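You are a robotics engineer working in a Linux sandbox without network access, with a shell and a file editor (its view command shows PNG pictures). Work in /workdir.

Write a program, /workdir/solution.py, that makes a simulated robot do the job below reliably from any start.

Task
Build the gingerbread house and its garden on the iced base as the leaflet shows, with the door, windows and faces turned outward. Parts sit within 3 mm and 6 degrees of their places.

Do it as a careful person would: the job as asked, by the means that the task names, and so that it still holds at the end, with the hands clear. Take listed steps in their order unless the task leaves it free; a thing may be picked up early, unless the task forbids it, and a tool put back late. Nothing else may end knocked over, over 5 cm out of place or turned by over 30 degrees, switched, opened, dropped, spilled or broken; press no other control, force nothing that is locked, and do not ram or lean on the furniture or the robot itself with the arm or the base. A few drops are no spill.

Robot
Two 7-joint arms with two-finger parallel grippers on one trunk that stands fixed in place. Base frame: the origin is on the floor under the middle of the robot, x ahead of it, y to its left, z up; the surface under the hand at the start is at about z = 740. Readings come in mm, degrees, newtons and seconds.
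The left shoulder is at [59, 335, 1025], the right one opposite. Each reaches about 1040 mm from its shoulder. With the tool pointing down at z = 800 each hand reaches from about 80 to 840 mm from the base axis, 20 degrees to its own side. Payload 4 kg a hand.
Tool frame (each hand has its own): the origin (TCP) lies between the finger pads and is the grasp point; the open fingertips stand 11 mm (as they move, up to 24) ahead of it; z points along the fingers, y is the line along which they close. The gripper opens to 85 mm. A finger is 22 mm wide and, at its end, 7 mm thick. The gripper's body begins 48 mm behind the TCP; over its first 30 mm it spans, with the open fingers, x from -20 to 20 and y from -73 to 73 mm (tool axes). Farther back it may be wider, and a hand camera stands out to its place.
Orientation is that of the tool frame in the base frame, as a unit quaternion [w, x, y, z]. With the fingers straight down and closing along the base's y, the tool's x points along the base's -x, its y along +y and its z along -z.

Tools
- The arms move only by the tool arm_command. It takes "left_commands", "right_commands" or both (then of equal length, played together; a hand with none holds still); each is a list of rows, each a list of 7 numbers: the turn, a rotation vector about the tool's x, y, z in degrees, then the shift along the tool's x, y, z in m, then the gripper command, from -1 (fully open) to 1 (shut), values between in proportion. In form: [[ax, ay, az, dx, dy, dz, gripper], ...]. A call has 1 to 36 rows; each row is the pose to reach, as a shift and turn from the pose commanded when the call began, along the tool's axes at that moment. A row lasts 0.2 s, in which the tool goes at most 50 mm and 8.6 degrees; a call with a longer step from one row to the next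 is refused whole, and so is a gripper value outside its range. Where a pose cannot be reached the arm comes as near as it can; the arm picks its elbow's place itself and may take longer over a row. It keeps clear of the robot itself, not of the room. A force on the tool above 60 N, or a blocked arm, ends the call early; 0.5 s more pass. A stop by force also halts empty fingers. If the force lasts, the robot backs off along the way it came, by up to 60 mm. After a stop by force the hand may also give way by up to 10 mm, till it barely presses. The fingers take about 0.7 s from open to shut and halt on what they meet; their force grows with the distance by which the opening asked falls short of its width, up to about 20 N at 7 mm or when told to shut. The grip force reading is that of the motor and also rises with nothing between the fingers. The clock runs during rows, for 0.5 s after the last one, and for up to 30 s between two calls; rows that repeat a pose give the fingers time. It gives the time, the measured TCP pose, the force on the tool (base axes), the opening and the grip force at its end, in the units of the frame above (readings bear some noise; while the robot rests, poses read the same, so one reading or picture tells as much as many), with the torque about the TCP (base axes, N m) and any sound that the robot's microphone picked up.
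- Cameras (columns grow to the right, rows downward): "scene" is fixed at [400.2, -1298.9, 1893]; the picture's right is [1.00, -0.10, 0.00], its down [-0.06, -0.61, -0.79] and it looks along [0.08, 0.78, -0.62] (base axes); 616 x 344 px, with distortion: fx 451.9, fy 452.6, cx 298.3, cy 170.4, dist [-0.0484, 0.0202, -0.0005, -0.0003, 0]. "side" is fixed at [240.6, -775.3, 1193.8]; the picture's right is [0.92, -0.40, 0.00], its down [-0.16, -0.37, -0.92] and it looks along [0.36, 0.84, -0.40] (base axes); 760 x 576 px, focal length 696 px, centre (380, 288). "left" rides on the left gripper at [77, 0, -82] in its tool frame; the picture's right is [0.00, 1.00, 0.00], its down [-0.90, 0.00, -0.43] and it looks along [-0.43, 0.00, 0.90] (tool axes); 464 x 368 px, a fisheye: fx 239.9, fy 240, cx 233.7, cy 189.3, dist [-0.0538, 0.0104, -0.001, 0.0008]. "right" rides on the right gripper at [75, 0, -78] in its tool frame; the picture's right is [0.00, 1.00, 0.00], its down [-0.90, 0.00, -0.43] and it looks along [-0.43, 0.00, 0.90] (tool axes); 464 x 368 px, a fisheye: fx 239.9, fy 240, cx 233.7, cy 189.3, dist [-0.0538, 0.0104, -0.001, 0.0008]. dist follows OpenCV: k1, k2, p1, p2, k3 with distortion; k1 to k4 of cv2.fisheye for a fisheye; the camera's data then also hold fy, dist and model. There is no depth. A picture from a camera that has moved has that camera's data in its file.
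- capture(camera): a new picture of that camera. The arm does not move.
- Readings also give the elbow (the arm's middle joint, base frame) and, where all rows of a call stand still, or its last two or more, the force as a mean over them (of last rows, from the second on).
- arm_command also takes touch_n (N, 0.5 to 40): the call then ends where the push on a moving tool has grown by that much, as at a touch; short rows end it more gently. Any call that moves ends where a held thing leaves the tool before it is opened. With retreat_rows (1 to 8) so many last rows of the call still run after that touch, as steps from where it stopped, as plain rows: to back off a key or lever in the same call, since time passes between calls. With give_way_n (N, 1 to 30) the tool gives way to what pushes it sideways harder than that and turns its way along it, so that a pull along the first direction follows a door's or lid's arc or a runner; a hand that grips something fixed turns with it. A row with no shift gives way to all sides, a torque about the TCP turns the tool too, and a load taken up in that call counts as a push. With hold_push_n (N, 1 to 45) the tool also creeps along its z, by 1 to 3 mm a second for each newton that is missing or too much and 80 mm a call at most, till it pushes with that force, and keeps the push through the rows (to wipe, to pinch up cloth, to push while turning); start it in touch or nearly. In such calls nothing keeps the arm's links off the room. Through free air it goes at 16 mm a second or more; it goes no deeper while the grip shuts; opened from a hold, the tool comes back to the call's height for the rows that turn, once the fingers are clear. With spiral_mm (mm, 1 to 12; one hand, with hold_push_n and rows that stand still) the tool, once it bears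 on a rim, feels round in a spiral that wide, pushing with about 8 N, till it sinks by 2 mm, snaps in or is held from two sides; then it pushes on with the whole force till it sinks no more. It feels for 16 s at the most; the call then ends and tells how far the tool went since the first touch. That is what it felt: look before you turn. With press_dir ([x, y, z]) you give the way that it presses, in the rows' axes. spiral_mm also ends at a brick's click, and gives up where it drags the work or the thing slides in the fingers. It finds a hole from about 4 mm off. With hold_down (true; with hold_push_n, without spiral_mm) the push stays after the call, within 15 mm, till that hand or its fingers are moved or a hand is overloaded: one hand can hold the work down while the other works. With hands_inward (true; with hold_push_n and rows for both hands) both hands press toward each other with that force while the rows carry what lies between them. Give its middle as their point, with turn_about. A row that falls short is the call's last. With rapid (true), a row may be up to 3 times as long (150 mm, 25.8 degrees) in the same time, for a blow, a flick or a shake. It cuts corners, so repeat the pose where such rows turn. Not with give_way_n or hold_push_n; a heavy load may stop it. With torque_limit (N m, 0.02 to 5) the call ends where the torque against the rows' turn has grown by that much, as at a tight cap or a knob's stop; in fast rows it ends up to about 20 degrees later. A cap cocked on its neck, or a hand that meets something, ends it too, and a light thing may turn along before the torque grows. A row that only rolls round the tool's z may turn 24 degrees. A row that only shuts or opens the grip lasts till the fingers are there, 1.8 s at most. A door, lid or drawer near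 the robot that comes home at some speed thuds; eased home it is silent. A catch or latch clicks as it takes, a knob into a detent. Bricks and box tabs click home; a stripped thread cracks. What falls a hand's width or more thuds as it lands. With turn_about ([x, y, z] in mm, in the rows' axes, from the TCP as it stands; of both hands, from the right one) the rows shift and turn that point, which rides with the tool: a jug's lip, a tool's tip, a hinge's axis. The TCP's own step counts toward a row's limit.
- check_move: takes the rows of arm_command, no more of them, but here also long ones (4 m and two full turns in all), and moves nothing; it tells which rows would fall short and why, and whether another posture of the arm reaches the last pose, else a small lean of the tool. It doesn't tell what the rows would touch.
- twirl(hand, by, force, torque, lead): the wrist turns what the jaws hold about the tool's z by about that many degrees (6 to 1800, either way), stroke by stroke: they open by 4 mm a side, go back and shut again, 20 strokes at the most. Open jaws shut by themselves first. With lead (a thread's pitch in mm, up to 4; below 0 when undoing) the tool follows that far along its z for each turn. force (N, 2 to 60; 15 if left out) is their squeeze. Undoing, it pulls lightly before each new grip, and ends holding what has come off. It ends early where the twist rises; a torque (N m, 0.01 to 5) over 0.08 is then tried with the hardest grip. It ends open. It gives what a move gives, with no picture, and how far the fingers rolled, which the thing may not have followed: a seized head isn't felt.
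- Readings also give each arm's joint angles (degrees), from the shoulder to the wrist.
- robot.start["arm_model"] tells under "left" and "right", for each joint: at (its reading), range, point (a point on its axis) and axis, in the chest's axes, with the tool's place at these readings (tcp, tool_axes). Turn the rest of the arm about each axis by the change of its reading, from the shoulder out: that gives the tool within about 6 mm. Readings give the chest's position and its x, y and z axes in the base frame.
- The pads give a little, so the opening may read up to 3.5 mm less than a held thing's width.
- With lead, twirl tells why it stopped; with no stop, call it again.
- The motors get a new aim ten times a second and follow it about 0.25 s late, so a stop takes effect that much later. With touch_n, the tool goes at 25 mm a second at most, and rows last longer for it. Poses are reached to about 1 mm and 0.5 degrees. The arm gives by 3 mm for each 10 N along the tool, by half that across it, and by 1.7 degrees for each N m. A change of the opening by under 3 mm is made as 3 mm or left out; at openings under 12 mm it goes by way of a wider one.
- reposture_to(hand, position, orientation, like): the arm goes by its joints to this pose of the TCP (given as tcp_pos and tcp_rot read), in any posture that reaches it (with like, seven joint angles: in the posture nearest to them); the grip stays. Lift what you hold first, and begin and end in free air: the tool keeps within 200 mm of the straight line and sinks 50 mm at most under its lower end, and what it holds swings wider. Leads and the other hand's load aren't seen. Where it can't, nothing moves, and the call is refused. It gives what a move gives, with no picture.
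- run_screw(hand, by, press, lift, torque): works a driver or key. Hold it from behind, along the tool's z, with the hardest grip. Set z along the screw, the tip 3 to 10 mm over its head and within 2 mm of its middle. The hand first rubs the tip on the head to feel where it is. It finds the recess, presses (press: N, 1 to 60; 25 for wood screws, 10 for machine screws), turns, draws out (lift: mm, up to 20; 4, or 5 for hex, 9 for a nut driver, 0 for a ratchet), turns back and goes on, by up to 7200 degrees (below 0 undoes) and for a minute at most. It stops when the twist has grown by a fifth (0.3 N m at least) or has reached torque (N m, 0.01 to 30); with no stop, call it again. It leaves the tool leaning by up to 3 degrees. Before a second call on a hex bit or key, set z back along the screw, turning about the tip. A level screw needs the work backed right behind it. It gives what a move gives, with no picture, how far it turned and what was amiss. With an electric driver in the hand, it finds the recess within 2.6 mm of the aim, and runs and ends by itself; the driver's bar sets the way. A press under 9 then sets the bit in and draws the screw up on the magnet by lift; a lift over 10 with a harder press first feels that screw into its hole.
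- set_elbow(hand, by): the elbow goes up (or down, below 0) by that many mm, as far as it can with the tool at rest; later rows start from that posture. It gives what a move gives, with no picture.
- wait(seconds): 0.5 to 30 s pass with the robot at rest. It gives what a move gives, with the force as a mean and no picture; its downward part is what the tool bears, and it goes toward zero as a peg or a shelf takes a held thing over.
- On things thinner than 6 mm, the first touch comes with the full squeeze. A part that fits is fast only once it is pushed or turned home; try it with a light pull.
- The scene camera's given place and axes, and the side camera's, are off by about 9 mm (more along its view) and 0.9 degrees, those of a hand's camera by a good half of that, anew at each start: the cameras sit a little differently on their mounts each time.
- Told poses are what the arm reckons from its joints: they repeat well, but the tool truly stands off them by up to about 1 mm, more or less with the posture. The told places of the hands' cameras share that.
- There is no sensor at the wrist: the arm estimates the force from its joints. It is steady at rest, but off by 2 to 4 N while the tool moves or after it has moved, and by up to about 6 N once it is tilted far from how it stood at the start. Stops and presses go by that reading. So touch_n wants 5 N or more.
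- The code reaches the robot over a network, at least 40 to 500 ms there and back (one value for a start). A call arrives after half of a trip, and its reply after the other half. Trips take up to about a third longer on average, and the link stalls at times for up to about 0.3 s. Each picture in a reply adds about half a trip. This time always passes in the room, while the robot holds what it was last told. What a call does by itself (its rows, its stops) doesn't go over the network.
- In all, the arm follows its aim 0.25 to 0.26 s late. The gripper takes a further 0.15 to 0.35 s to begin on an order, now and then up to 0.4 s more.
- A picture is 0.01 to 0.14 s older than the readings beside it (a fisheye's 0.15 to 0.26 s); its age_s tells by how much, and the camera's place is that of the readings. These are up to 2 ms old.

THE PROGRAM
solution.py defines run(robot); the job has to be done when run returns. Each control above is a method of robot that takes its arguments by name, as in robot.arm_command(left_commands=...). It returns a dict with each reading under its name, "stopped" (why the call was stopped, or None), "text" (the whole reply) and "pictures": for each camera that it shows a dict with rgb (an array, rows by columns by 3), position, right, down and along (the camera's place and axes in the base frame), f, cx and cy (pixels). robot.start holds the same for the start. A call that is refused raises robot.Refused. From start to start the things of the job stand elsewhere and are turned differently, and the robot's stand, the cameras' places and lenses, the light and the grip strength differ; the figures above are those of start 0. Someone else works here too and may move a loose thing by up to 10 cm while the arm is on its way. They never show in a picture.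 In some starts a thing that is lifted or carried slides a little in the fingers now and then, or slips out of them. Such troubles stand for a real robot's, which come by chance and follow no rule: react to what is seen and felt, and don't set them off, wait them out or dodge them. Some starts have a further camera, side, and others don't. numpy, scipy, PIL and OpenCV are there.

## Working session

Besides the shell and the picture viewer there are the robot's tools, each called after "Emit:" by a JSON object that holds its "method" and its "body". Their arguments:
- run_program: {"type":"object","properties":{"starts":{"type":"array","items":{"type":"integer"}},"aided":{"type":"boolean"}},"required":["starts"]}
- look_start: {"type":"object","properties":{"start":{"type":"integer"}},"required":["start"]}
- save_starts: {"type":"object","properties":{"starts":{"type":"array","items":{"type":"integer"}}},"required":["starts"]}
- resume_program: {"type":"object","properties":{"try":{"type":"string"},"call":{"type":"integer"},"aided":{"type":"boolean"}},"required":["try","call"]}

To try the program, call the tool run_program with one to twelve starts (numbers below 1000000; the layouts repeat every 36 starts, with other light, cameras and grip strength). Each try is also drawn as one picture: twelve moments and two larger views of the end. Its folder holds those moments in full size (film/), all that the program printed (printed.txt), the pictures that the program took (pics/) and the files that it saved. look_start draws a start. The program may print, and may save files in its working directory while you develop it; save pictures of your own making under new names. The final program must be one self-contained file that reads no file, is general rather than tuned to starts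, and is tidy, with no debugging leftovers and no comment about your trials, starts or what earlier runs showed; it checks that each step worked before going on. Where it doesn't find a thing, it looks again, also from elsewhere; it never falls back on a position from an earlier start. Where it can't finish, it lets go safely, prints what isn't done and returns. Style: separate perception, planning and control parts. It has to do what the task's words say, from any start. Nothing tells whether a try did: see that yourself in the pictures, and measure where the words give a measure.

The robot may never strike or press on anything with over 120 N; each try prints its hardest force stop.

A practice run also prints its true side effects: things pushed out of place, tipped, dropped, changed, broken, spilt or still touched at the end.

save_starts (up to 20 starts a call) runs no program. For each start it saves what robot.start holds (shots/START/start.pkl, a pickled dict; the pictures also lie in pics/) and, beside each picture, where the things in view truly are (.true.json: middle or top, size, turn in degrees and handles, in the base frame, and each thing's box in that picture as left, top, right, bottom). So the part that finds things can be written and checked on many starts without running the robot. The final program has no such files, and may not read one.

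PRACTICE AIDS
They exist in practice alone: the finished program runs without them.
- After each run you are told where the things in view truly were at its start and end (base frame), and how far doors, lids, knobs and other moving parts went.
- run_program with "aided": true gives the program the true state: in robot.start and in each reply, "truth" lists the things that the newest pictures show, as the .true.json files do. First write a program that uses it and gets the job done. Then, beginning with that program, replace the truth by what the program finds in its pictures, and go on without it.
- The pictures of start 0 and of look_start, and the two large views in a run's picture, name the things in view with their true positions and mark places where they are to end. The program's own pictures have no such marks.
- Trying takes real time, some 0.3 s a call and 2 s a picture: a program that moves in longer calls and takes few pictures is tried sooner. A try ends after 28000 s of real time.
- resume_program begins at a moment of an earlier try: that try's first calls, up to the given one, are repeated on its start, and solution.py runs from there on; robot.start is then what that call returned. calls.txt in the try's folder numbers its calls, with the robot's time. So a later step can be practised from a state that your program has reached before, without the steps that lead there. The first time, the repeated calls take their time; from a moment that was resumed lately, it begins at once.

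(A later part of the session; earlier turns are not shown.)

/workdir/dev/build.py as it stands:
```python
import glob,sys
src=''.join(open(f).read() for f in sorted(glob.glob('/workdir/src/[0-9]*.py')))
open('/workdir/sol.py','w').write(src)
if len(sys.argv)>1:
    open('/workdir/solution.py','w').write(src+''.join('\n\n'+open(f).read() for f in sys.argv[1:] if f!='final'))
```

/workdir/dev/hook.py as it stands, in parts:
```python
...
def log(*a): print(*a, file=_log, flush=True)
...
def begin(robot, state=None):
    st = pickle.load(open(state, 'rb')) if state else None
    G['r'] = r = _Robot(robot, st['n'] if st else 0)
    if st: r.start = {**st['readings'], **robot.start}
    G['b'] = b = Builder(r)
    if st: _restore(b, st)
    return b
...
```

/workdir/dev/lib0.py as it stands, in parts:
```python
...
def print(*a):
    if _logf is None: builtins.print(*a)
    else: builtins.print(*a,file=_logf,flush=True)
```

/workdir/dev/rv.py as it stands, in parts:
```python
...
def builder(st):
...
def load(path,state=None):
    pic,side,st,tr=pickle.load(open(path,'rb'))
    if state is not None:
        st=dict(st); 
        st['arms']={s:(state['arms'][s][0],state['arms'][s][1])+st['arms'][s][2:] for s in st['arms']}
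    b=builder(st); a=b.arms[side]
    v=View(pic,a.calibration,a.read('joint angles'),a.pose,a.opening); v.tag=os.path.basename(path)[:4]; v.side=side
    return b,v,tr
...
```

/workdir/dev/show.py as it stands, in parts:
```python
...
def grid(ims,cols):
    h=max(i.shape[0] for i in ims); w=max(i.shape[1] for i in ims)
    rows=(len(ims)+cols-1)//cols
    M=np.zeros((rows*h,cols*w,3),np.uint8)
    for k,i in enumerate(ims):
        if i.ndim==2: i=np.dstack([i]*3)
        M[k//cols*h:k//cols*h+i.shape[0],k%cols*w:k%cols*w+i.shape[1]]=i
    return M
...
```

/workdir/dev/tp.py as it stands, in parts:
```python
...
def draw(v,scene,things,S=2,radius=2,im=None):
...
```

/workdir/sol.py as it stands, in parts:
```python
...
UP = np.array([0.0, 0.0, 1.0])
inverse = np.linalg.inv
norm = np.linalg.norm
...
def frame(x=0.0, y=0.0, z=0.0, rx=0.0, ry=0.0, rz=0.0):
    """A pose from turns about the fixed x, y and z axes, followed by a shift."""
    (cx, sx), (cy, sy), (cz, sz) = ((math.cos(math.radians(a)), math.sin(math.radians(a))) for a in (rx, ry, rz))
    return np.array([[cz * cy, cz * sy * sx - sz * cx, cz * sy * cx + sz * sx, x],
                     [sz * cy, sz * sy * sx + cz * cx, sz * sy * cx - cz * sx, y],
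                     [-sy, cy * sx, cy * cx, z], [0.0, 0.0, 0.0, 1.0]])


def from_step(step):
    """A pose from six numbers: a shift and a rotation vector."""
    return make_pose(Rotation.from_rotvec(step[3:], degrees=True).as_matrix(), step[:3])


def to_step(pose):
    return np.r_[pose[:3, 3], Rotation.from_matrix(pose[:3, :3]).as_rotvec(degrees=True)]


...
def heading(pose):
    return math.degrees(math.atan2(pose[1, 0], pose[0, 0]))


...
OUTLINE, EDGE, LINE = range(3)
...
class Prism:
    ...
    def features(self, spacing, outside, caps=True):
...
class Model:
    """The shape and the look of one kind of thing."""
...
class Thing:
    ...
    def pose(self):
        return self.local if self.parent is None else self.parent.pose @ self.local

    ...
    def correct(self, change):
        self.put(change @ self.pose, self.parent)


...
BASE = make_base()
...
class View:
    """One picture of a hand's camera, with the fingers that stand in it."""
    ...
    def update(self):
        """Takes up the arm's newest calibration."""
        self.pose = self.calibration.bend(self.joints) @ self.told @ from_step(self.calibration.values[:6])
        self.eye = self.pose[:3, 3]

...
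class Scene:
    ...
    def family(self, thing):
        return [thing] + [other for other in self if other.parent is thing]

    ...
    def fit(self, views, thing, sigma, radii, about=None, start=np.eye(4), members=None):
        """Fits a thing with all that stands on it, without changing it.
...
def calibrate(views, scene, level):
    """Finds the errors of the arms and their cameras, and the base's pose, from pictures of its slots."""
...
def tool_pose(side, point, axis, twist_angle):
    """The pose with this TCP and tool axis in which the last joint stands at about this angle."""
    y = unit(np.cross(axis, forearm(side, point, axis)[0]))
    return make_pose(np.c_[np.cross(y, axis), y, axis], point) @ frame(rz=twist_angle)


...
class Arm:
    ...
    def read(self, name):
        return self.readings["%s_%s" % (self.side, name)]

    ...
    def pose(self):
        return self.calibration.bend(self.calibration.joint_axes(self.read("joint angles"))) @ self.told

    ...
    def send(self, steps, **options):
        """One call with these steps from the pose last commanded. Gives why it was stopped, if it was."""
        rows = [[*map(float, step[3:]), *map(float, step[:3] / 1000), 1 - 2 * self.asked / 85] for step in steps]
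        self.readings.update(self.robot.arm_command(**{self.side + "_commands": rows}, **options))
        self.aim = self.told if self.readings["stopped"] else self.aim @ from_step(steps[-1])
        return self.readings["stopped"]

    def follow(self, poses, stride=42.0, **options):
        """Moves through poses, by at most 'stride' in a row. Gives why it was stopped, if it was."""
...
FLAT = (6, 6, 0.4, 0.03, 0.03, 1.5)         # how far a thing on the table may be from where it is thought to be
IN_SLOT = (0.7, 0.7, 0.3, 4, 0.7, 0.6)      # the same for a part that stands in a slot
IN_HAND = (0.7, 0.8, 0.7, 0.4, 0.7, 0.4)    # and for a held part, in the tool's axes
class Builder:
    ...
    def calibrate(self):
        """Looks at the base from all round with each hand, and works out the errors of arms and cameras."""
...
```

View /workdir/runs/015_start14/film.png

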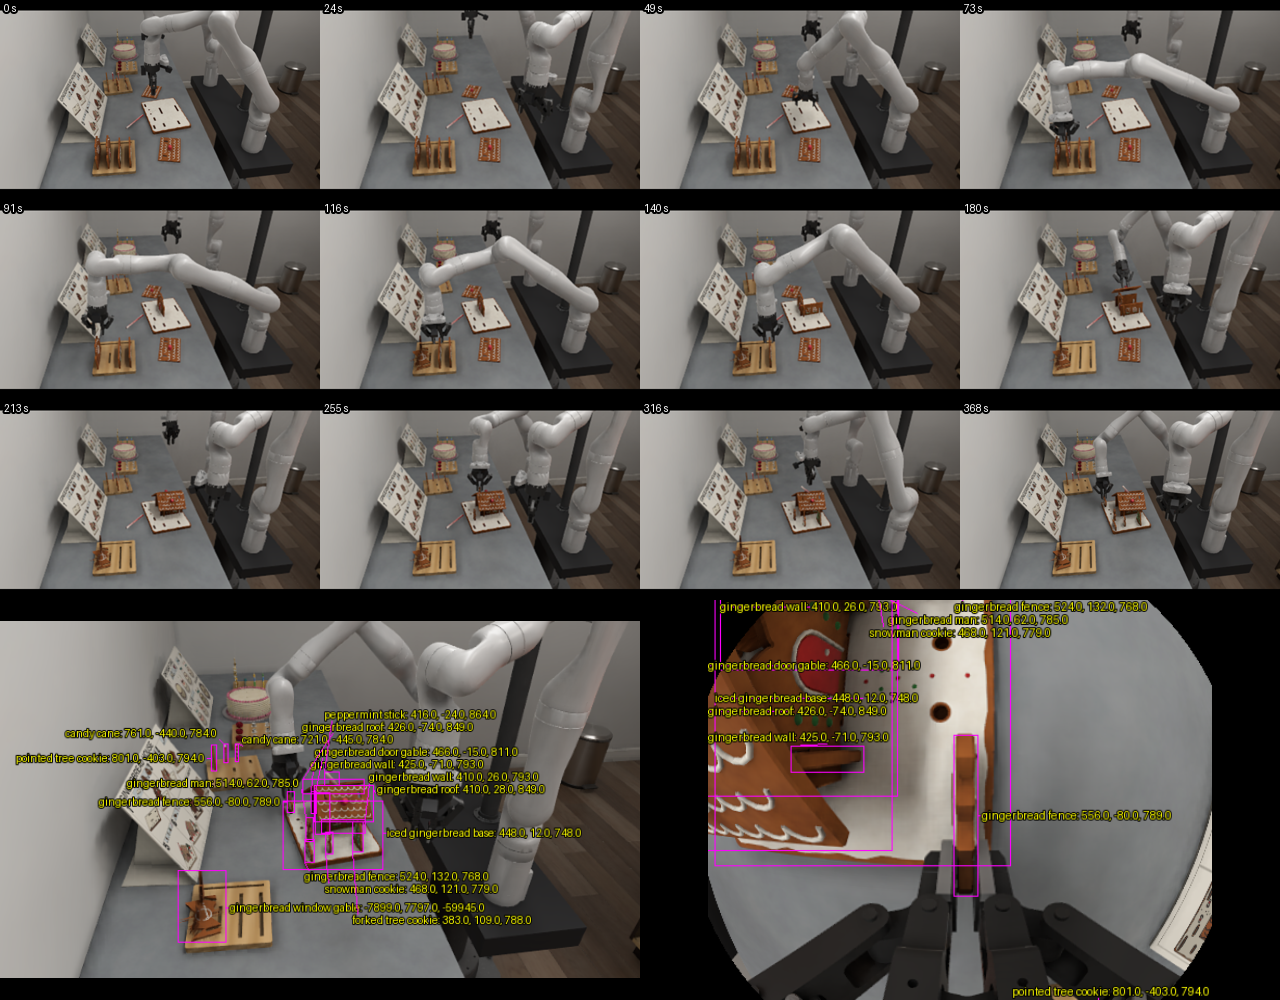

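```bash
cd /workdir && cat > dev/lg.sh <<'E'
#!/bin/bash
# condensed log: lg.sh run [from-pattern]
sed -n "/${2:-PICK}/,\$p" runs/$1*/log.txt | sed -e 's/ j \[.*\] tw/ tw/' -e 's/  */ /g' -e 's/\[ /[/g' | cut -c1-${W:-150}
E
chmod +x dev/lg.sh; dev/lg.sh 015 'PUT left roof' | grep -v '^ look' | grep -v -E '^ move' | head -90; dev/lg.sh 015 'PICK pepp' | head -24
```

```text
PUT left roof call 93
 true held gingerbread roof off [0.99 0.58 -2.04] yaw -81.0 -80.9 tilt 40 39.9
 fit second roof [0.2 0.32 -0.31 0.18 0.68 0.13] 167/203
 fit base [0.45 -0.78 -0.73 -0. -0.01 -0.38] 98/152
 true held gingerbread roof off [-0.1 0.58 -1.6 ] yaw -82.0 -81.6 tilt 40 40.2
 fit second roof [0.05 0.07 0.35 0.09 0.83 -0.02] 161/193
 grip 99 right 28 27.5 0.0
 fit second roof [4.27 1.38 -0.97 1.56 0.01 5.49] 228/257
 DONE left roof est err [4.85 1.12 -0.48 1.9 -0.62 5.59]
 true gingerbread roof off [4.52 0.81 0.77] yaw -74.0 -81.7 tilt 40
PICK first roof left call 101 cost 0.6 lean 0 hold [-1.47 -2.55 34.12 7.33 -12.69 59.69] cpu 22
 fit first roof [-1.75 -1.67 -1.1 0.01 0.01 0.03] 284/307
 grip 107 left 17.5 19.7 7.2
PUT right roof call 108
 true held gingerbread roof off [-2.89 -1.14 -2.02] yaw 98.0 98.1 tilt 40 40.0
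 fit first roof [-1.45 -1.87 -1.28 -0.5 -0.05 0.05] 164/219
 fit base [-0.5 0.37 -0.63 0. 0. 0.21] 132/186
 true held gingerbread roof off [-1.32 1.24 -0.46] yaw 98.0 98.8 tilt 40 40.4
 fit first roof [-0.16 0.19 0.17 -0.07 0.11 0.07] 158/206
 grip 114 left 28 28.6 0.2
 fit first roof [3.34 -0.66 -0.61 -0.86 0.54 -3.64] 223/268
 DONE right roof est err [2.8 -0.61 -0.17 -0.87 1.06 -3.46]
 true gingerbread roof off [3.36 0.97 0.97] yaw 93.0 98.5 tilt 40
PICK gingerbread man right call 116 cost 0.1 lean 0 hold [0. -0. 69.38 0. -0. 180. ] cpu 23
 fit garden rack [-3.33 -3.3 -1.57 0. -0. -0.16] 337/433
 fit gingerbread man [-0.05 -0.21 0.07 -0.32 -0.57 0.43] 63/85
 grip 122 right 6.4 6.8 6.7
PUT gingerbread man call 123
 true held gingerbread man off [-0.17 -1.16 -1.41] yaw 98.0 98.2 tilt 1 0.2
 fit gingerbread man [0.68 -0.11 -0.46 -0.1 1.4 -0.09] 25/48
 fit base [0.17 1.03 -0.6 -0.01 -0. -0.24] 209/252
 true held gingerbread man off [-0.95 -0.7 -1.25] yaw 98.0 98.3 tilt 1 0.2
 fit gingerbread man [0.37 -0.48 -0.75 0.12 0.9 -0.08] 20/40
 grip 130 right 15 15.0 0.0
 fit gingerbread man [-0.09 -0.04 0.09 0.18 -0.28 0.11] 52/85
 DONE gingerbread man est err [0.65 0.24 0.64 0.37 -1.04 0.17]
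 true gingerbread man off [-0.37 0.2 1.08] yaw 98.0 98.3 tilt 0
PICK snowman right call 132 cost 0.2 lean 0 hold [0. -0. 59.38 0. -0. 180. ] cpu 24
 fit garden rack [-0.4 -0.51 -1.58 0.01 0.01 -0.07] 299/381
 fit snowman [0.51 0.38 -0. 0.48 0.07 0.28] 36/52
 grip 138 right 6.4 6.8 4.3
PUT snowman call 139
 true held snowman cookie off [-0.2 0.02 -1.1 ] yaw 98.0 98.3 tilt 0 0.3
 fit snowman [-0.28 -0.24 -0.55 0.2 0.13 -0.02] 20/29
 fit base [0.81 -0.25 -0.21 -0.01 -0. 0.13] 153/184
 true held snowman cookie off [0.18 0.1 -0.86] yaw 98.0 98.3 tilt 2 0.2
 fit snowman [0.51 -0.78 -0.28 0.07 0.54 -0.06] 19/22
 grip 146 right 15 15.0 0.2
 fit snowman [-0.58 0.15 0.05 0.8 -0.3 0.53] 43/52
 DONE snowman est err [-0.13 1.15 0.16 0.81 -0.71 0.45]
 true snowman cookie off [-1.25 0.23 -0.3 ] yaw 98.0 98.4 tilt 0
PICK forked tree right call 148 cost 1.6 lean 3 hold [0. -0. 70.38 0. -0. 180. ] cpu 25
 fit garden rack [0.26 -0.1 -1.59 0.02 0.01 0. ] 305/434
 fit forked tree [-0.23 0.59 0.04 0.74 0.1 -0.34] 58/78
 grip 154 right 6.4 7.1 5.0
PUT forked tree call 155
 true held forked tree cookie off [-0.76 -1. -1.35] yaw 98.0 98.5 tilt 0 0.2
 fit forked tree [-0.12 -0.27 -0.35 -0.07 -0.18 0.01] 43/53
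 fit base [0.13 0.24 -0.39 -0.01 0.01 -0.11] 190/223
 true held forked tree cookie off [-0.74 -0.91 -1.91] yaw 99.0 98.5 tilt 1 0.1
 fit forked tree [0.14 -0.01 -0.18 0.07 0.05 -0.01] 33/42
 grip 162 right 15 15.0 0.0
 fit forked tree [0.11 0.44 0.09 0.19 -0.05 0.36] 72/89
 DONE forked tree est err [0.16 0.62 -0.23 0.23 -0.14 0.55]
 true forked tree cookie off [-0.92 1.03 0.4 ] yaw 98.0 98.3 tilt 0
PICK peppermint stick left call 164 cost 1.6 lean 0 hold [0. -0. 20.8 0. -0. 180. ] cpu 27
 stick (array([625.69, 54.75, 745. ]), -134.4, 0.0)
 grip 170 left 0 6.1 42.4
PUT peppermint stick call 171
 true held peppermint stick off [-0.65 -0.79 -0.24] yaw 98.0 8.2 tilt 1 0.1
 fit peppermint stick [-0.17 0.69 0.04 -0.02 -0.05 0.08] 11/39
 fit base [-0.38 -0.34 -1.28 -0.01 -0.02 0.21] 528/730
 true held peppermint stick off [-1.17 -1.24 0.4 ] yaw 99.0 8.5 tilt 1 0.3
 fit peppermint stick [-0.11 0.38 0.01 -0.01 -0.01 -0.07] 11/39
 grip 177 left 18 18.0 0.1
 fit peppermint stick [-0. 0.06 -0.02 1.36 0.01 0.24] 8/87
 DONE peppermint stick est err [-0.52 -0.48 1.29 1.16 -0.17 0.32]
 true peppermint stick off [-3.86 -0.6 -17.08] yaw 102.0 8.5 tilt 47
PICK first fence right call 179 cost 0.0 lean 0 hold [0. -0. 36.38 0. -0. 180. ] cpu 30
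 fit garden rack [0.09 0.48 -0.18 0.01 0. 0.08] 211/304
 fit first fence [0.07 0.07 -0.04 0.13 0.03 -0.07] 52/61
 grip 185 right 6.4 6.8 4.1
PUT right fence call 186
 true held gingerbread fence off [-1.19 -0.51 -0.64] yaw 98.0 98.5 tilt 0 0.2
 fit first fence [-0.72 0.06 0.19 0.29 -0.1 0.17] 32/34
 fit base [-0.19 -1.28 -0.22 0. 0. 0.17] 137/249
 true held gingerbread fence off [-2.37 -0.99 2.25] yaw 99.0 98.7 tilt 1 0.2
 fit first fence [-0.97 -0.53 0.73 0.16 -0.03 0.02] 26/32
 grip 193 right 15 15.0 0.0
 fit first fence [-0.18 0.06 -0.03 -0.06 -0.11 -0.85] 52/66
PICK peppermint stick left call 164 cost 1.6 lean 0 hold [0. -0. 20.8 0. -0. 180. ] cpu 27
 move 165 right [340. -430. 1040.] err [-0.42 -0.31 -1.73 -0.02 0.11 0.01] F [0.4, -0.5, -3.1] w 15.0 tw -31 t 296.6 
 move 166 left [628.74 58.03 820.8 ] err [-0.9 -0.1 0.77 0.37 0.23 -0.16] F [1.2, -0.5, 2.8] w 25.2 tw -82 t 300.1 
 look v167 left t 300.1
 stick (array([625.69, 54.75, 745. ]), -134.4, 0.0)
 move 168 left [625.69 54.75 800.8 ] err [-0.02 -0.46 0.88 -0.07 -0.21 0.24] F [-0.9, -0.5, 2.0] w 25.2 tw -82 t 301.8 
 move 169 left [625.69 54.75 765.8 ] err [0.35 0.34 0.4 -0.07 -0.2 0.24] F [0.2, 0.7, 2.4] w 25.2 tw -83 t 303.4 
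 grip 170 left 0 6.1 42.4
 move 171 left [626.27 54.77 780.7 ] err [0.13 0.15 -0.11 0. -0. 0. ] F [1.3, -0.3, 2.3] w 5.4 tw -82 t 306.3 
PUT peppermint stick call 171
 move 172 left [418.62 -21.29 924.89] err [-0.47 0.27 0.43 -0. -0.09 0.05] F [1.1, -1.5, 2.9] w 5.4 tw -67 t 309.4 
 look v173 left t 309.4
 true held peppermint stick off [-0.65 -0.79 -0.24] yaw 98.0 8.2 tilt 1 0.1
 fit peppermint stick [-0.17 0.69 0.04 -0.02 -0.05 0.08] 11/39
 fit base [-0.38 -0.34 -1.28 -0.01 -0.02 0.21] 528/730
 move 174 left [419.18 -21.08 918.02] err [0.5 0.22 0.56 0.06 -0.14 -0.23] F [1.1, 1.0, 2.2] w 5.4 tw -67 t 311.1 
 move 175 left [419.18 -21.08 906.02] err [-0.48 0.08 -0.13 -0.19 0.19 -0.01] F [1.7, 0.1, 3.2] w 5.4 tw -68 t 312.6 
 look v176 left t 312.6
 true held peppermint stick off [-1.17 -1.24 0.4 ] yaw 99.0 8.5 tilt 1 0.3
 fit peppermint stick [-0.11 0.38 0.01 -0.01 -0.01 -0.07] 11/39
 grip 177 left 18 18.0 0.1
 move 178 left [419.03 -21.3 956.15] err [0.2 0.15 -0.23 -0. -0. 0.01] F [-0.1, -0.9, 3.8] w 18.0 tw -66 t 316.4 
 look v179 left t 316.4
 fit peppermint stick [-0. 0.06 -0.02 1.36 0.01 0.24] 8/87
```

```bash
cd /workdir && grep '!!' runs/015*/log.txt; dev/lg.sh 015 'PUT left fence' | head -8; ls runs/015*/v*.pkl | xargs -n1 basename | tr '\n' ' '; cat > dev/vw.py <<'E'
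"""vw.py run tag[:thing,...] ... : draw the model features (refitted) on logged views"""
from dev.rv import *
import sys
run=glob.glob('runs/%s*'%sys.argv[1])[0]; ims=[]
for a in sys.argv[2:]:
    tag,_,names=a.partition(':')
    b,v,tr=load('%s/v%03d.pkl'%(run,int(tag)))
    im=up(v.rgb.astype(np.uint8),2)
    for n in [x for x in names.split(',') if x]:
        if n=='held':
            arm=b.arms[v.side]; t=arm.load; f=b.scene.fit([v],t,IN_HAND,(8,4,3,2),about=arm.pose@frame(z=12))
        else:
            t=b.scene[n.replace('_',' ')]; f=b.scene.fit([v],t,FLAT if t.parent is None else IN_SLOT,(10,5,3,2))
        t.correct(f.change); print(tag,t.name,f.step,f.hits,f.count)
        draw(v,b.scene,b.scene.family(t),im=im)
    cv2.putText(im,tag,(5,25),0,0.8,(255,255,0),2); ims.append(im)
if os.path.exists('v/a.png'): os.remove('v/a.png')
sv('a',grid(ims,2))
E
python dev/vw.py 015 188:base,held 205:base,held 66:base,held 95:base,held
```

```text
   !! call 47 arm_command None ['heard: crash']
PUT left fence call 202
 move 204 right [561.41 -105.68 812.4 ] err [0.32 -0.21 -0.41 0.07 -0.06 -0.01] F [-1.4, 1.4, -2.1] w 6.8 tw -74 t 367.5 
 look v205 right t 367.5
 true held gingerbread fence off [-0.04 -0.24 -1.31] yaw 99.0 98.7 tilt 1 0.1
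 fit second fence [-0.05 0.17 0.09 0.03 -0.36 0.06] 42/42
 fit base [0.04 0.83 -0.4 -0. 0. -0.74] 66/163
Traceback (most recent call last):
 File "solution.py", line 1400, in run
v005.pkl v006.pkl v009.pkl v011.pkl v013.pkl v015.pkl v017.pkl v020.pkl v022.pkl v024.pkl v026.pkl v028.pkl v030.pkl v037.pkl v040.pkl v043.pkl v045.pkl v051.pkl v054.pkl v057.pkl v060.pkl v066.pkl v069.pkl v072.pkl v074.pkl v080.pkl v083.pkl v086.pkl v089.pkl v095.pkl v098.pkl v101.pkl v104.pkl v110.pkl v113.pkl v116.pkl v119.pkl v126.pkl v129.pkl v132.pkl v135.pkl v142.pkl v145.pkl v148.pkl v151.pkl v158.pkl v161.pkl v164.pkl v167.pkl v173.pkl v176.pkl v179.pkl v182.pkl v189.pkl v192.pkl v195.pkl v198.pkl v205.pkl Traceback (most recent call last):
  File "/workdir/dev/vw.py", line 7, in <module>
    b,v,tr=load('%s/v%03d.pkl'%(run,int(tag)))
           ~~~~^^^^^^^^^^^^^^^^^^^^^^^^^^^^^^^
  File "/workdir/dev/rv.py", line 16, in load
    pic,side,st,tr=pickle.load(open(path,'rb'))
                               ~~~~^^^^^^^^^^^
FileNotFoundError: [Errno 2] No such file or directory: 'runs/015_start14/v188.pkl'
```

```bash
cd /workdir && python dev/vw.py 015 189:base,held 205:base,held 66:base,held 95:base,held
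```

```text
189 base [-0.36 -1.02  0.48  0.   -0.01  0.18] 140 250
189 first fence [-0.72  0.06  0.19  0.29 -0.1   0.17] 32 34
205 base [ 0.1   0.88 -0.33 -0.01  0.   -0.76] 67 163
205 second fence [-0.05  0.17  0.09  0.03 -0.36  0.06] 42 42
66 base [ 0.22 -0.41 -0.35  0.05 -0.    0.52] 252 348
66 rear wall [-0.03 -1.42  0.16 -0.36 -0.19 -0.31] 26 58
95 base [ 0.61 -0.71 -0.25 -0.01 -0.   -0.27] 108 152
95 second roof [ 0.2   0.32 -0.31  0.18  0.68  0.13] 167 203
```

View /workdir/v/a.png

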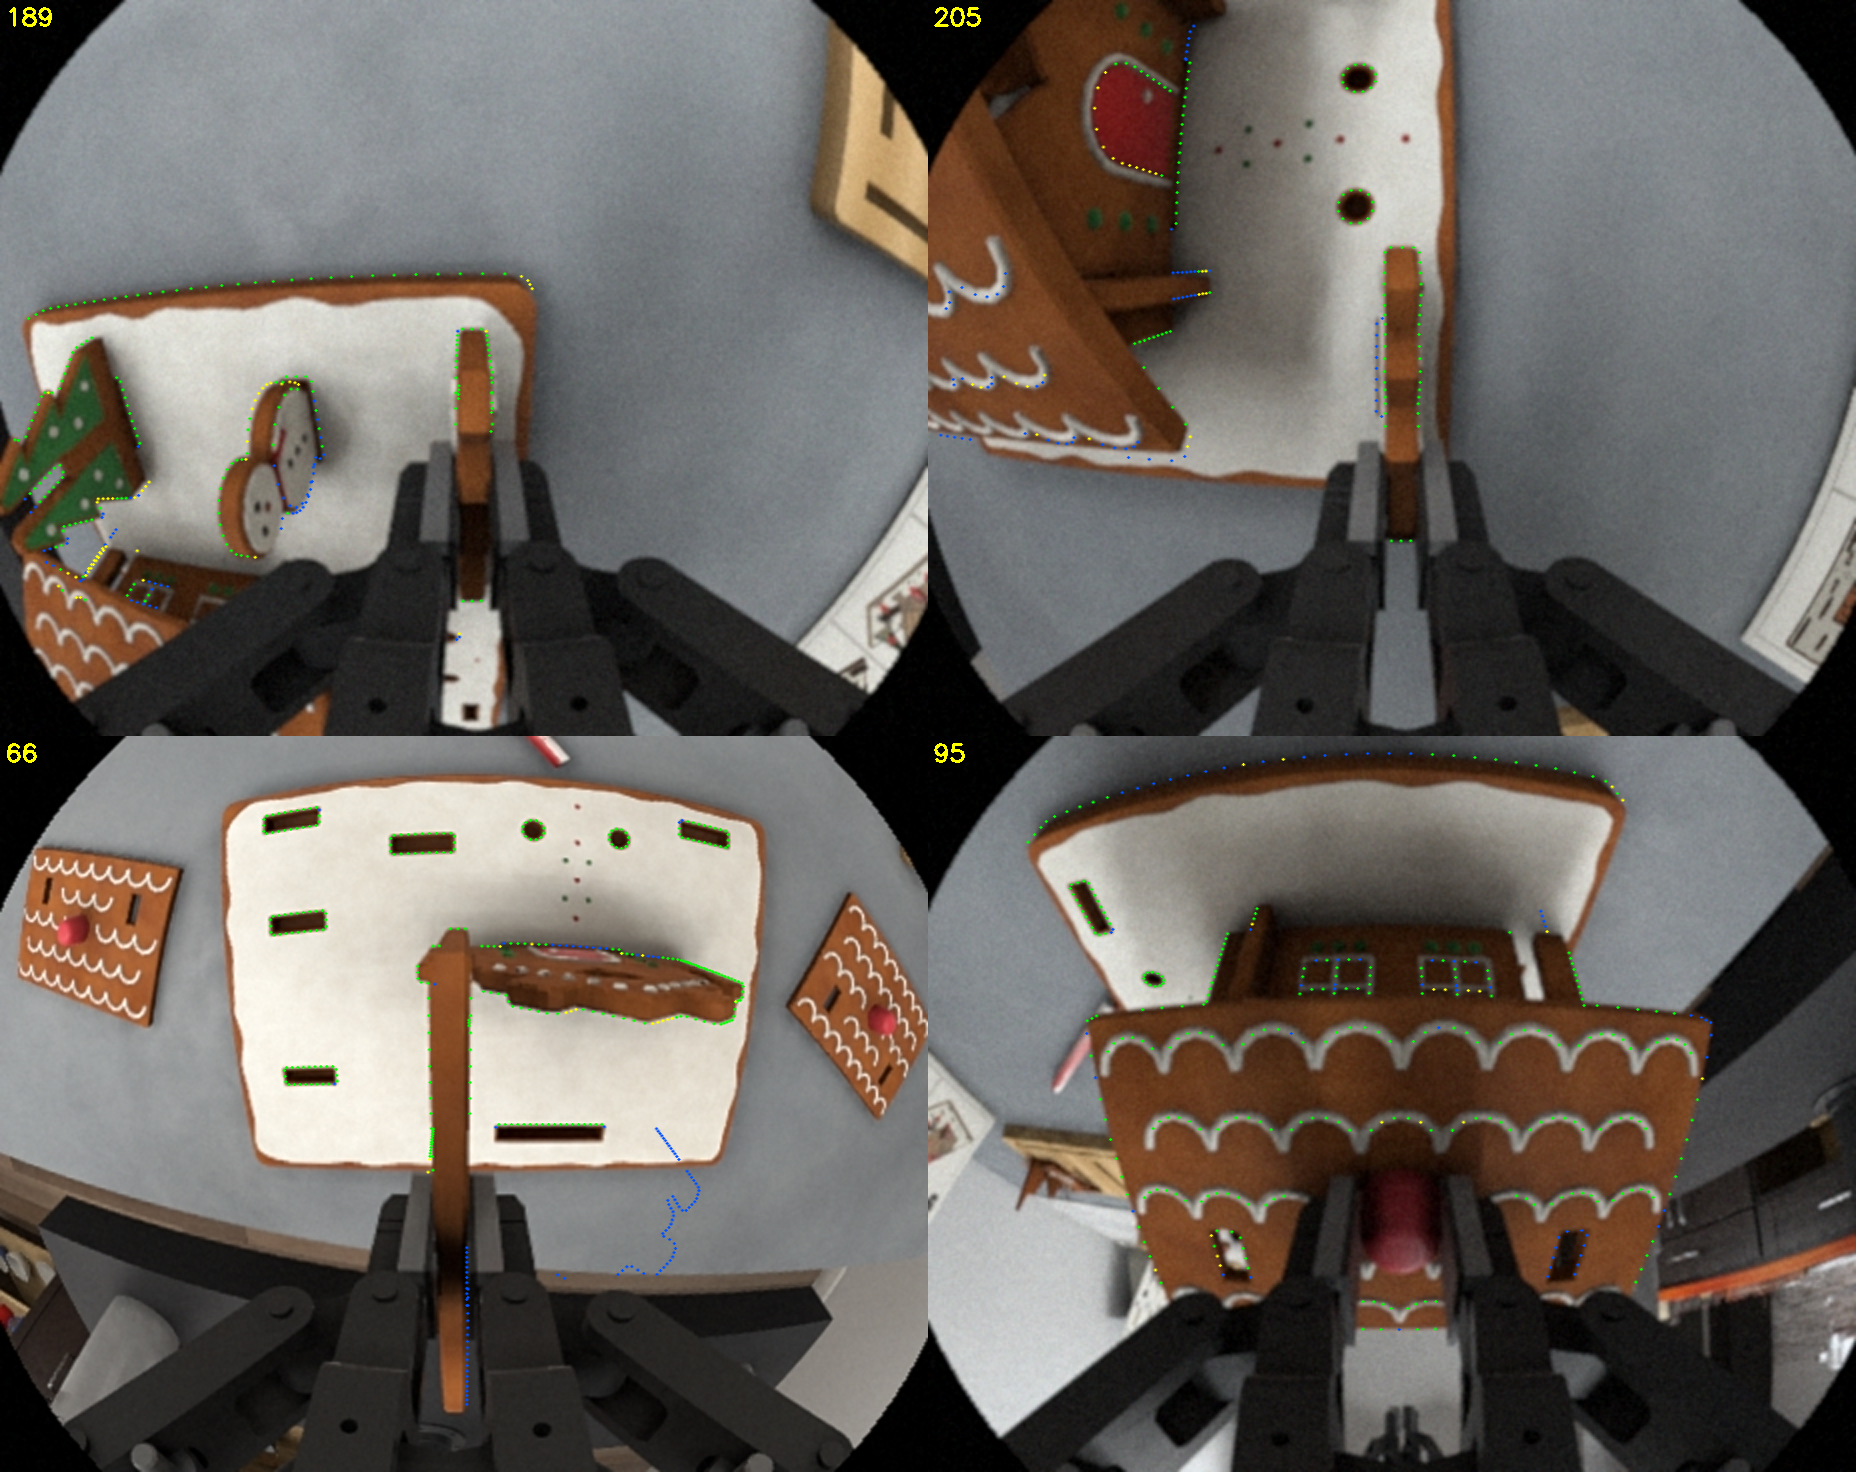

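```bash
cd /workdir && python - <<'E'
from dev.ed import sub
sub(3,"[[20.0, 20.0, 0.5 if level else 20.0] + [0.05 if level else 5.0] * 2 + [5.0]]","[[20.0, 20.0, 0.02, 0.01, 0.01, 5.0] if level else [20.0] * 3 + [5.0] * 3]")
E
python dev/build.py; cat > dev/t9.py <<'E'
from dev.rv import *
import sys
run=glob.glob('runs/%s*'%sys.argv[1])[0]
ps=sorted(glob.glob(run+'/v*.pkl'))
st=pickle.load(open(sorted(glob.glob(run+'/s*.pkl'))[0],'rb')); b=builder(st); vs=[]
for p in ps[:12]:
    pic,side,s,tr=pickle.load(open(p,'rb')); a=b.arms[side]; a.readings.update(s['readings'])
    vs.append(View(pic,a.calibration,a.read('joint angles'),a.pose,a.opening))
print(b.base.pose[:3,3],heading(b.base.pose),[a.calibration.values for a in b.arms.values()])
print(np.array(calibrate(vs,b.scene,True)))
print(b.base.pose[:3,3],heading(b.base.pose),[a.calibration.values for a in b.arms.values()])
state={'arms':{s:(a.calibration.values,a.calibration.table_colour) for s,a in b.arms.items()}}
B=b.base.pose
SL=Model(BASE.solids,BASE.features[BASE.features.codes[:,0]==EDGE])
for p in ps:
    bb,v,tr=load(p,state); bb.base.local=B; bb.base.model=SL
    f=bb.scene.fit([v],bb.base,(2,2,.01,.01,.01,.01),(5,3,2),members=[bb.base])
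    g=bb.scene.fit([v],bb.base,(2,2,2,.01,.01,.5),(5,3,2),members=[bb.base])
    d=norm(v.eye-B[:3,3])
    if f.count>10 and d<330: print(v.tag,v.side,'d%.0f'%d,f.step[:2],f.hits,f.count,'|',g.step[[0,1,2,5]],g.hits)
E
python dev/t9.py 015
```

```text
[449.35  10.87 755.68] 98.49402465301819 [array([ 1.88, -0.09,  3.85, -0.3 ,  0.74, -0.45,  0.1 ,  0.03,  0.06, -0.11, -0.1 ,  0.12, -0.02]), array([-0.96,  1.04,  7.34,  0.24,  0.06, -0.05,  0.  , -0.03,  0.01, -0.04, -0.05, -0.02,  0.  ])]
[0.79 0.24 0.91 0.95 0.91 0.87 0.9  0.94 0.99 0.92 0.97 0.97]
[449.51  10.9  756.  ] 98.50286626990683 [array([ 1.94, -0.16,  3.83, -0.31,  0.72, -0.46,  0.1 , -0.01,  0.07, -0.1 , -0.1 ,  0.12, -0.02]), array([-1.05,  1.1 ,  7.26,  0.25,  0.08, -0.06,  0.01, -0.05,  0.02, -0.05, -0.04, -0.03,  0.  ])]
v009 right d253 [0.1 0. ] 207 228 | [ 0.09  0.04  0.08 -0.03] 208
v011 right d164 [-0.05 -0.03] 200 212 | [-0.02 -0.    0.17  0.  ] 200
v013 right d222 [0.05 0.06] 212 228 | [ 0.01 -0.03 -0.43 -0.02] 212
v015 right d165 [-0.05 -0.05] 177 196 | [-0.    0.01 -0.29  0.06] 178
v017 right d204 [0.09 0.06] 194 213 | [ 0.08  0.08  0.25 -0.01] 194
v020 left d255 [-0.09 -0.14] 217 228 | [-0.14 -0.19 -0.1   0.15] 217
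v022 left d171 [ 0.03 -0.02] 188 190 | [ 0.06 -0.03 -0.08 -0.04] 187
v024 left d228 [-0.34  0.05] 211 228 | [-0.33  0.01 -0.15  0.08] 212
v026 left d166 [0.03 0.04] 222 228 | [ 0.05  0.03  0.07 -0.03] 221
v028 left d202 [ 0.2  -0.03] 201 207 | [ 0.24 -0.02  0.06 -0.03] 201
v037 left d235 [-0.43  0.16] 150 157 | [-0.41  0.16 -0.15  0.02] 150
v040 left d219 [-0.45  0.31] 132 133 | [-0.52  0.35  0.08  0.05] 131
v043 left d265 [-0.45  0.51] 154 165 | [-0.38  0.49 -0.14 -0.03] 153
v051 left d251 [0.17 0.01] 80 86 | [ 0.24 -0.04 -0.03 -0.05] 80
v054 left d234 [-0.24  0.13] 79 85 | [-0.13  0.03 -0.2  -0.05] 79
v057 left d277 [0.1 0.4] 92 101 | [ 0.44  0.05 -0.67 -0.09] 94
v066 left d243 [ 0.63 -0.33] 163 183 | [ 0.47 -0.4  -0.25  0.17] 164
v069 left d158 [-0.09 -0.23] 159 175 | [-0.21 -0.32 -0.    0.12] 162
v072 left d207 [0.55 0.22] 166 183 | [ 0.45  0.16 -0.11  0.1 ] 170
v080 left d255 [0.2  0.19] 160 183 | [ 0.23  0.19 -0.26  0.03] 160
v083 left d176 [0.03 0.45] 97 116 | [ 0.07  0.44 -0.33  0.02] 101
v086 left d221 [0.22 0.39] 160 178 | [0.1  0.4  0.32 0.04] 160
v095 right d253 [-0.42 -0.33] 32 36 | [ 0.06 -0.82 -0.62  0.02] 32
v098 right d231 [-0.68 -0.03] 32 36 | [-0.07 -0.73 -0.69 -0.02] 33
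v101 right d278 [-0.62 -0.24] 32 36 | [-0.02 -0.77 -0.76  0.02] 32
v110 left d217 [ 0.1  -0.59] 117 117 | [ 0.08 -0.59 -0.47  0.  ] 118
v113 left d198 [-0.18 -0.53] 99 99 | [-0.14 -0.48 -0.18 -0.05] 100
v116 left d243 [-0.18 -0.23] 129 130 | [-0.16 -0.17 -0.47 -0.06] 129
v126 right d212 [0.24 0.03] 90 91 | [ 0.29  0.29 -0.4  -0.12] 89
v129 right d196 [-0.08  0.16] 91 93 | [-0.02  0.34 -0.09 -0.09] 89
v132 right d234 [-0.03  0.23] 120 126 | [-0.07  0.29 -0.35 -0.02] 120
v142 right d238 [0.14 0.1 ] 65 70 | [ 0.14  0.16 -0.02 -0.03] 65
v145 right d227 [-0.04  0.18] 61 69 | [0.03 0.18 0.12 0.  ] 61
v148 right d259 [-0.08  0.1 ] 56 64 | [-0.09  0.16 -0.06 -0.03] 55
v158 right d249 [0.19 0.01] 59 65 | [ 0.64  0.49  0.92 -0.03] 56
v161 right d236 [ 0.32 -0.23] 55 59 | [0.66 0.31 0.81 0.01] 55
v164 right d269 [0.44 0.06] 61 64 | [ 0.65  0.28  0.49 -0.03] 61
v167 left d291 [-0.1   0.29] 47 57 | [ 0.1   0.13  0.35 -0.18] 46
v173 left d251 [0.53 0.23] 105 109 | [ 0.5   0.12 -0.88  0.08] 104
v176 left d233 [0.5  0.81] 106 109 | [ 0.33  0.71 -0.64  0.18] 106
v179 left d282 [0.36 0.54] 101 108 | [ 0.33  0.37 -1.43  0.08] 102
v189 right d243 [-0.13 -0.34] 24 29 | [-0.07 -0.07 -0.01 -0.13] 27
v192 right d233 [ 2.65 -2.47] 11 34 | [ 0.52 -1.06 -4.17 -0.09] 24
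v195 right d259 [ 0.13 -0.  ] 35 59 | [ 0.07  0.38 -0.29 -0.21] 36
v205 right d188 [-0.23 -0.31] 42 53 | [-0.26  0.09 -0.82  0.22] 42
```

```bash
cd /workdir && cat > dev/m_servo.py <<'E'
def main(robot):
    b=begin(robot); a=b.arms['left']
    a.follow([tool_pose('left',np.array([520.,150,930]),-UP,30)])
    def seq(name,steps,rows=2,**o):
        p0=a.told; cmd=np.eye(4); out=[]
        for s in steps:
            s=np.array(s,float)
            a.send([s*min(1,(k+1)/max(rows-1,1)) for k in range(rows)],**o); cmd=cmd@from_step(s)
            out.append('  c %s m %s'%(to_step(cmd),to_step(inverse(p0)@a.told)))
        log(name); log('\n'.join(out))
    seq('zero',[[0]*6]*3)
    seq('x.3',[[.3,0,0,0,0,0]]*6)
    seq('y.6',[[0,.6,0,0,0,0]]*5)
    seq('y alt',[[0,1,0,0,0,0],[0,-1,0,0,0,0]]*3)
    seq('rz.15',[[0,0,0,0,0,.15]]*6)
    seq('rx.3',[[0,0,0,.3,0,0]]*5)
    seq('z5',[[0,0,5,0,0,0]]*6)
    seq('z-5 slow',[[0,0,-5,0,0,0]]*6,rows=6)
    seq('z5 touch',[[0,0,5,0,0,0]]*4,rows=4,touch_n=8)
    seq('z 1',[[0,0,1,0,0,0]]*6)
E
python dev/build.py dev/hook.py dev/m_servo.py
```

```text
(no output)
```

Emit:
{"method": "run_program", "body": {"starts": [14]}}

```text
start 14: the program ran to its end; ended at 67 s after 54 calls; force stops 0; side effects: none; picture: runs/016_start14/film.png
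truly, at the start (base frame, mm): iced gingerbread base middle [448.0, 12.0, 748.0], turned 98.0 degrees; gingerbread wall middle [662.0, 334.0, 783.0], turned -91.0 degrees; gingerbread wall middle [710.0, 334.0, 783.0], turned -91.0 degrees; gingerbread door gable middle [758.0, 333.0, 813.0], turned -91.0 degrees; gingerbread window gable middle [805.0, 332.0, 813.0], turned -91.0 degrees; gingerbread fence middle [660.0, -315.0, 770.0], turned -83.0 degrees; gingerbread fence middle [672.0, -418.0, 770.0], turned -83.0 degrees; gingerbread man middle [722.0, -289.0, 787.0], turned -83.0 degrees; snowman cookie middle [731.0, -364.0, 781.0], turned -83.0 degrees; forked tree cookie middle [789.0, -299.0, 790.0], turned -83.0 degrees; pointed tree cookie middle [801.0, -403.0, 794.0], turned -83.0 degrees; gingerbread roof middle [467.0, 296.0, 753.0], turned 167.0 degrees; candy cane middle [721.0, -445.0, 784.0], turned -83.0 degrees; gingerbread roof middle [492.0, -266.0, 753.0], turned -22.0 degrees; candy cane middle [761.0, -440.0, 784.0], turned -83.0 degrees; peppermint stick middle [625.0, 54.0, 745.0], turned 138.0 degrees
truly, at the end (base frame, mm): iced gingerbread base middle [448.0, 12.0, 748.0], turned 98.0 degrees; gingerbread wall middle [662.0, 334.0, 783.0], turned -91.0 degrees; gingerbread wall middle [710.0, 334.0, 783.0], turned -91.0 degrees; gingerbread door gable middle [758.0, 333.0, 813.0], turned -91.0 degrees; gingerbread window gable middle [805.0, 332.0, 813.0], turned -91.0 degrees; gingerbread fence middle [660.0, -315.0, 770.0], turned -83.0 degrees; gingerbread fence middle [672.0, -418.0, 770.0], turned -83.0 degrees; gingerbread man middle [722.0, -289.0, 787.0], turned -83.0 degrees; snowman cookie middle [731.0, -364.0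, 781.0], turned -83.0 degrees; forked tree cookie middle [789.0, -299.0, 790.0], turned -83.0 degrees; pointed tree cookie middle [801.0, -403.0, 794.0], turned -83.0 degrees; gingerbread roof middle [467.0, 296.0, 753.0], turned 167.0 degrees; candy cane middle [721.0, -445.0, 784.0], turned -83.0 degrees; gingerbread roof middle [492.0, -266.0, 753.0], turned -22.0 degrees; candy cane middle [761.0, -440.0, 784.0], turned -83.0 degrees; peppermint stick middle [625.0, 54.0, 745.0], turned 138.0 degrees
```

```bash
cd /workdir && cat runs/016*/log.txt | sed -e 's/  */ /g' -e 's/\[ /[/g'
```

```text
 move 1 left [520. 150. 930.] err [0.82 0.36 0.1 0.1 -0.06 -0.12] F [1.4, 0.0, 3.0] w 85.3 j [17 31 -7 87 4 62 41] tw 30 t 3.9 
zero
 c [0. 0. 0. 0. 0. 0.] m [0.04 -0.09 -0.1 -0. 0. 0.1 ]
 c [0. 0. 0. 0. 0. 0.] m [0.04 -0.09 0. -0. 0. 0.1 ]
 c [0. 0. 0. 0. 0. 0.] m [0.04 -0.09 0. -0. 0. 0.1 ]
x.3
 c [0.3 0. 0. 0. 0. 0. ] m [-0. -0. -0.1 0. 0. -0. ]
 c [0.6 0. 0. 0. 0. 0. ] m [-0. -0. -0.1 0. 0. -0. ]
 c [0.9 0. 0. 0. 0. 0. ] m [0. 0. 0. 0. 0. -0.]
 c [1.2 0. 0. 0. 0. 0. ] m [1.28 -0.42 -0. 0. 0. -0. ]
 c [1.5 0. 0. 0. 0. 0. ] m [1.28 -0.42 -0.1 0. 0. -0. ]
 c [1.8 0. 0. 0. 0. 0. ] m [1.28 -0.42 -0.1 0. 0. -0. ]
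y.6
 c [0. 0.6 0. 0. 0. 0. ] m [-0. 0. -0. 0. 0. -0.]
 c [0. 1.2 0. 0. 0. 0. ] m [0.25 1.42 -0. 0. 0. -0. ]
 c [0. 1.8 0. 0. 0. 0. ] m [-0.3 2.16 -0.2 0. 0. -0. ]
 c [0. 2.4 0. 0. 0. 0. ] m [-0.39 2.12 -0.2 0. 0. -0. ]
 c [0. 3. 0. 0. 0. 0.] m [0.09 3.76 -0.01 0. 0. -0. ]
y alt
 c [0. 1. 0. 0. 0. 0.] m [0. -0. 0. 0. 0. -0.]
 c [0. 0. 0. 0. 0. 0.] m [0. -0. 0. 0. 0. -0.]
 c [0. 1. 0. 0. 0. 0.] m [0. -0. 0. 0. 0. -0.]
 c [0. 0. 0. 0. 0. 0.] m [0. -0. 0. 0. 0. -0.]
 c [0. 1. 0. 0. 0. 0.] m [0. -0. 0. 0. 0. -0.]
 c [0. 0. 0. 0. 0. 0.] m [0. -0. 0. 0. 0. -0.]
rz.15
 c [0. 0. 0. 0. 0. 0.15] m [0. -0. 0. 0. 0. -0.]
 c [0. 0. 0. 0. 0. 0.3] m [-0.05 -0.13 0. 0. 0. 0.57]
 c [0. 0. 0. 0. 0. 0.45] m [0. -0. 0. 0. 0. 0.57]
 c [0. 0. 0. 0. 0. 0.6] m [0.04 -0.09 0. 0. 0. 0.57]
 c [0. 0. 0. 0. 0. 0.75] m [0. -0. 0. 0. 0. 0.57]
 c [0. 0. 0. 0. 0. 0.9] m [0.04 -0.09 0. 0. 0. 0.99]
rx.3
 c [0. 0. 0. 0.3 0. 0. ] m [-0.04 0.09 -0. -0. -0. 0. ]
 c [0. 0. 0. 0.6 0. 0. ] m [-0.17 0.15 -0. 0.38 0.16 -0. ]
 c [0. 0. 0. 0.9 0. 0. ] m [-0.31 -0.02 0.4 0.89 0.1 -0. ]
 c [0. 0. 0. 1.2 0. 0. ] m [-0.42 -0.29 0.4 0.83 0. -0. ]
 c [0. 0. 0. 1.5 0. 0. ] m [-0.46 -0.19 0.3 1.27 0.26 -0. ]
z5
 c [0. 0. 5. 0. 0. 0.] m [0.41 -0.13 5.01 0. 0. 0. ]
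 c [0. 0. 10. 0. 0. 0.] m [0.37 -0.47 9.52 0. 0. 0. ]
 c [0. 0. 15. 0. 0. 0.] m [0.5 -0.17 15.21 0. 0. 0. ]
 c [0. 0. 20. 0. 0. 0.] m [-0.21 -0.99 19.93 0. 0. 0. ]
 c [0. 0. 25. 0. 0. 0.] m [-0.04 -0.79 25.13 0. 0. 0. ]
 c [0. 0. 30. 0. 0. 0.] m [-0.42 -0.08 29.71 0. 0. 0. ]
z-5 slow
 c [0. 0. -5. 0. 0. 0.] m [0.44 -0.6 -5.29 0.06 0.1 -0. ]
 c [0. 0. -10. 0. 0. 0.] m [0.45 -0.71 -9.88 0.06 0.1 -0. ]
 c [0. 0. -15. 0. 0. 0.] m [0.84 0.08 -15. 0.06 0.1 -0. ]
 c [0. 0. -20. 0. 0. 0.] m [1.13 0.09 -19.8 0.06 0.1 -0. ]
 c [0. 0. -25. 0. 0. 0.] m [0.57 0.04 -25.11 0.06 0.1 -0. ]
 c [0. 0. -30. 0. 0. 0.] m [0.31 -0.18 -29.7 0.06 0.1 -0. ]
z5 touch
 c [0. 0. 5. 0. 0. 0.] m [0.34 0.28 5. -0.06 -0.1 0. ]
 c [0. 0. 10. 0. 0. 0.] m [0.51 -0.06 10.01 -0.06 -0.1 0. ]
 c [0. 0. 15. 0. 0. 0.] m [0.6 0.32 14.4 -0.06 -0.1 0. ]
 c [0. 0. 20. 0. 0. 0.] m [0.58 -0.09 19.71 -0.06 -0.1 0. ]
z 1
 c [0. 0. 1. 0. 0. 0.] m [0.09 0.06 1. 0. 0. 0. ]
 c [0. 0. 2. 0. 0. 0.] m [-0.16 0.42 2.09 0. 0. 0. ]
 c [0. 0. 3. 0. 0. 0.] m [-0.22 0.31 3.09 0. 0. 0. ]
 c [0. 0. 4. 0. 0. 0.] m [-0.08 0.51 4.29 0. 0. 0. ]
 c [0. 0. 5. 0. 0. 0.] m [-0.25 0.68 5.18 0. 0. 0. ]
 c [0. 0. 6. 0. 0. 0.] m [-0.12 0.65 6.19 0. 0. 0. ]
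END sim 66.5 pics 0 cpu 1
```

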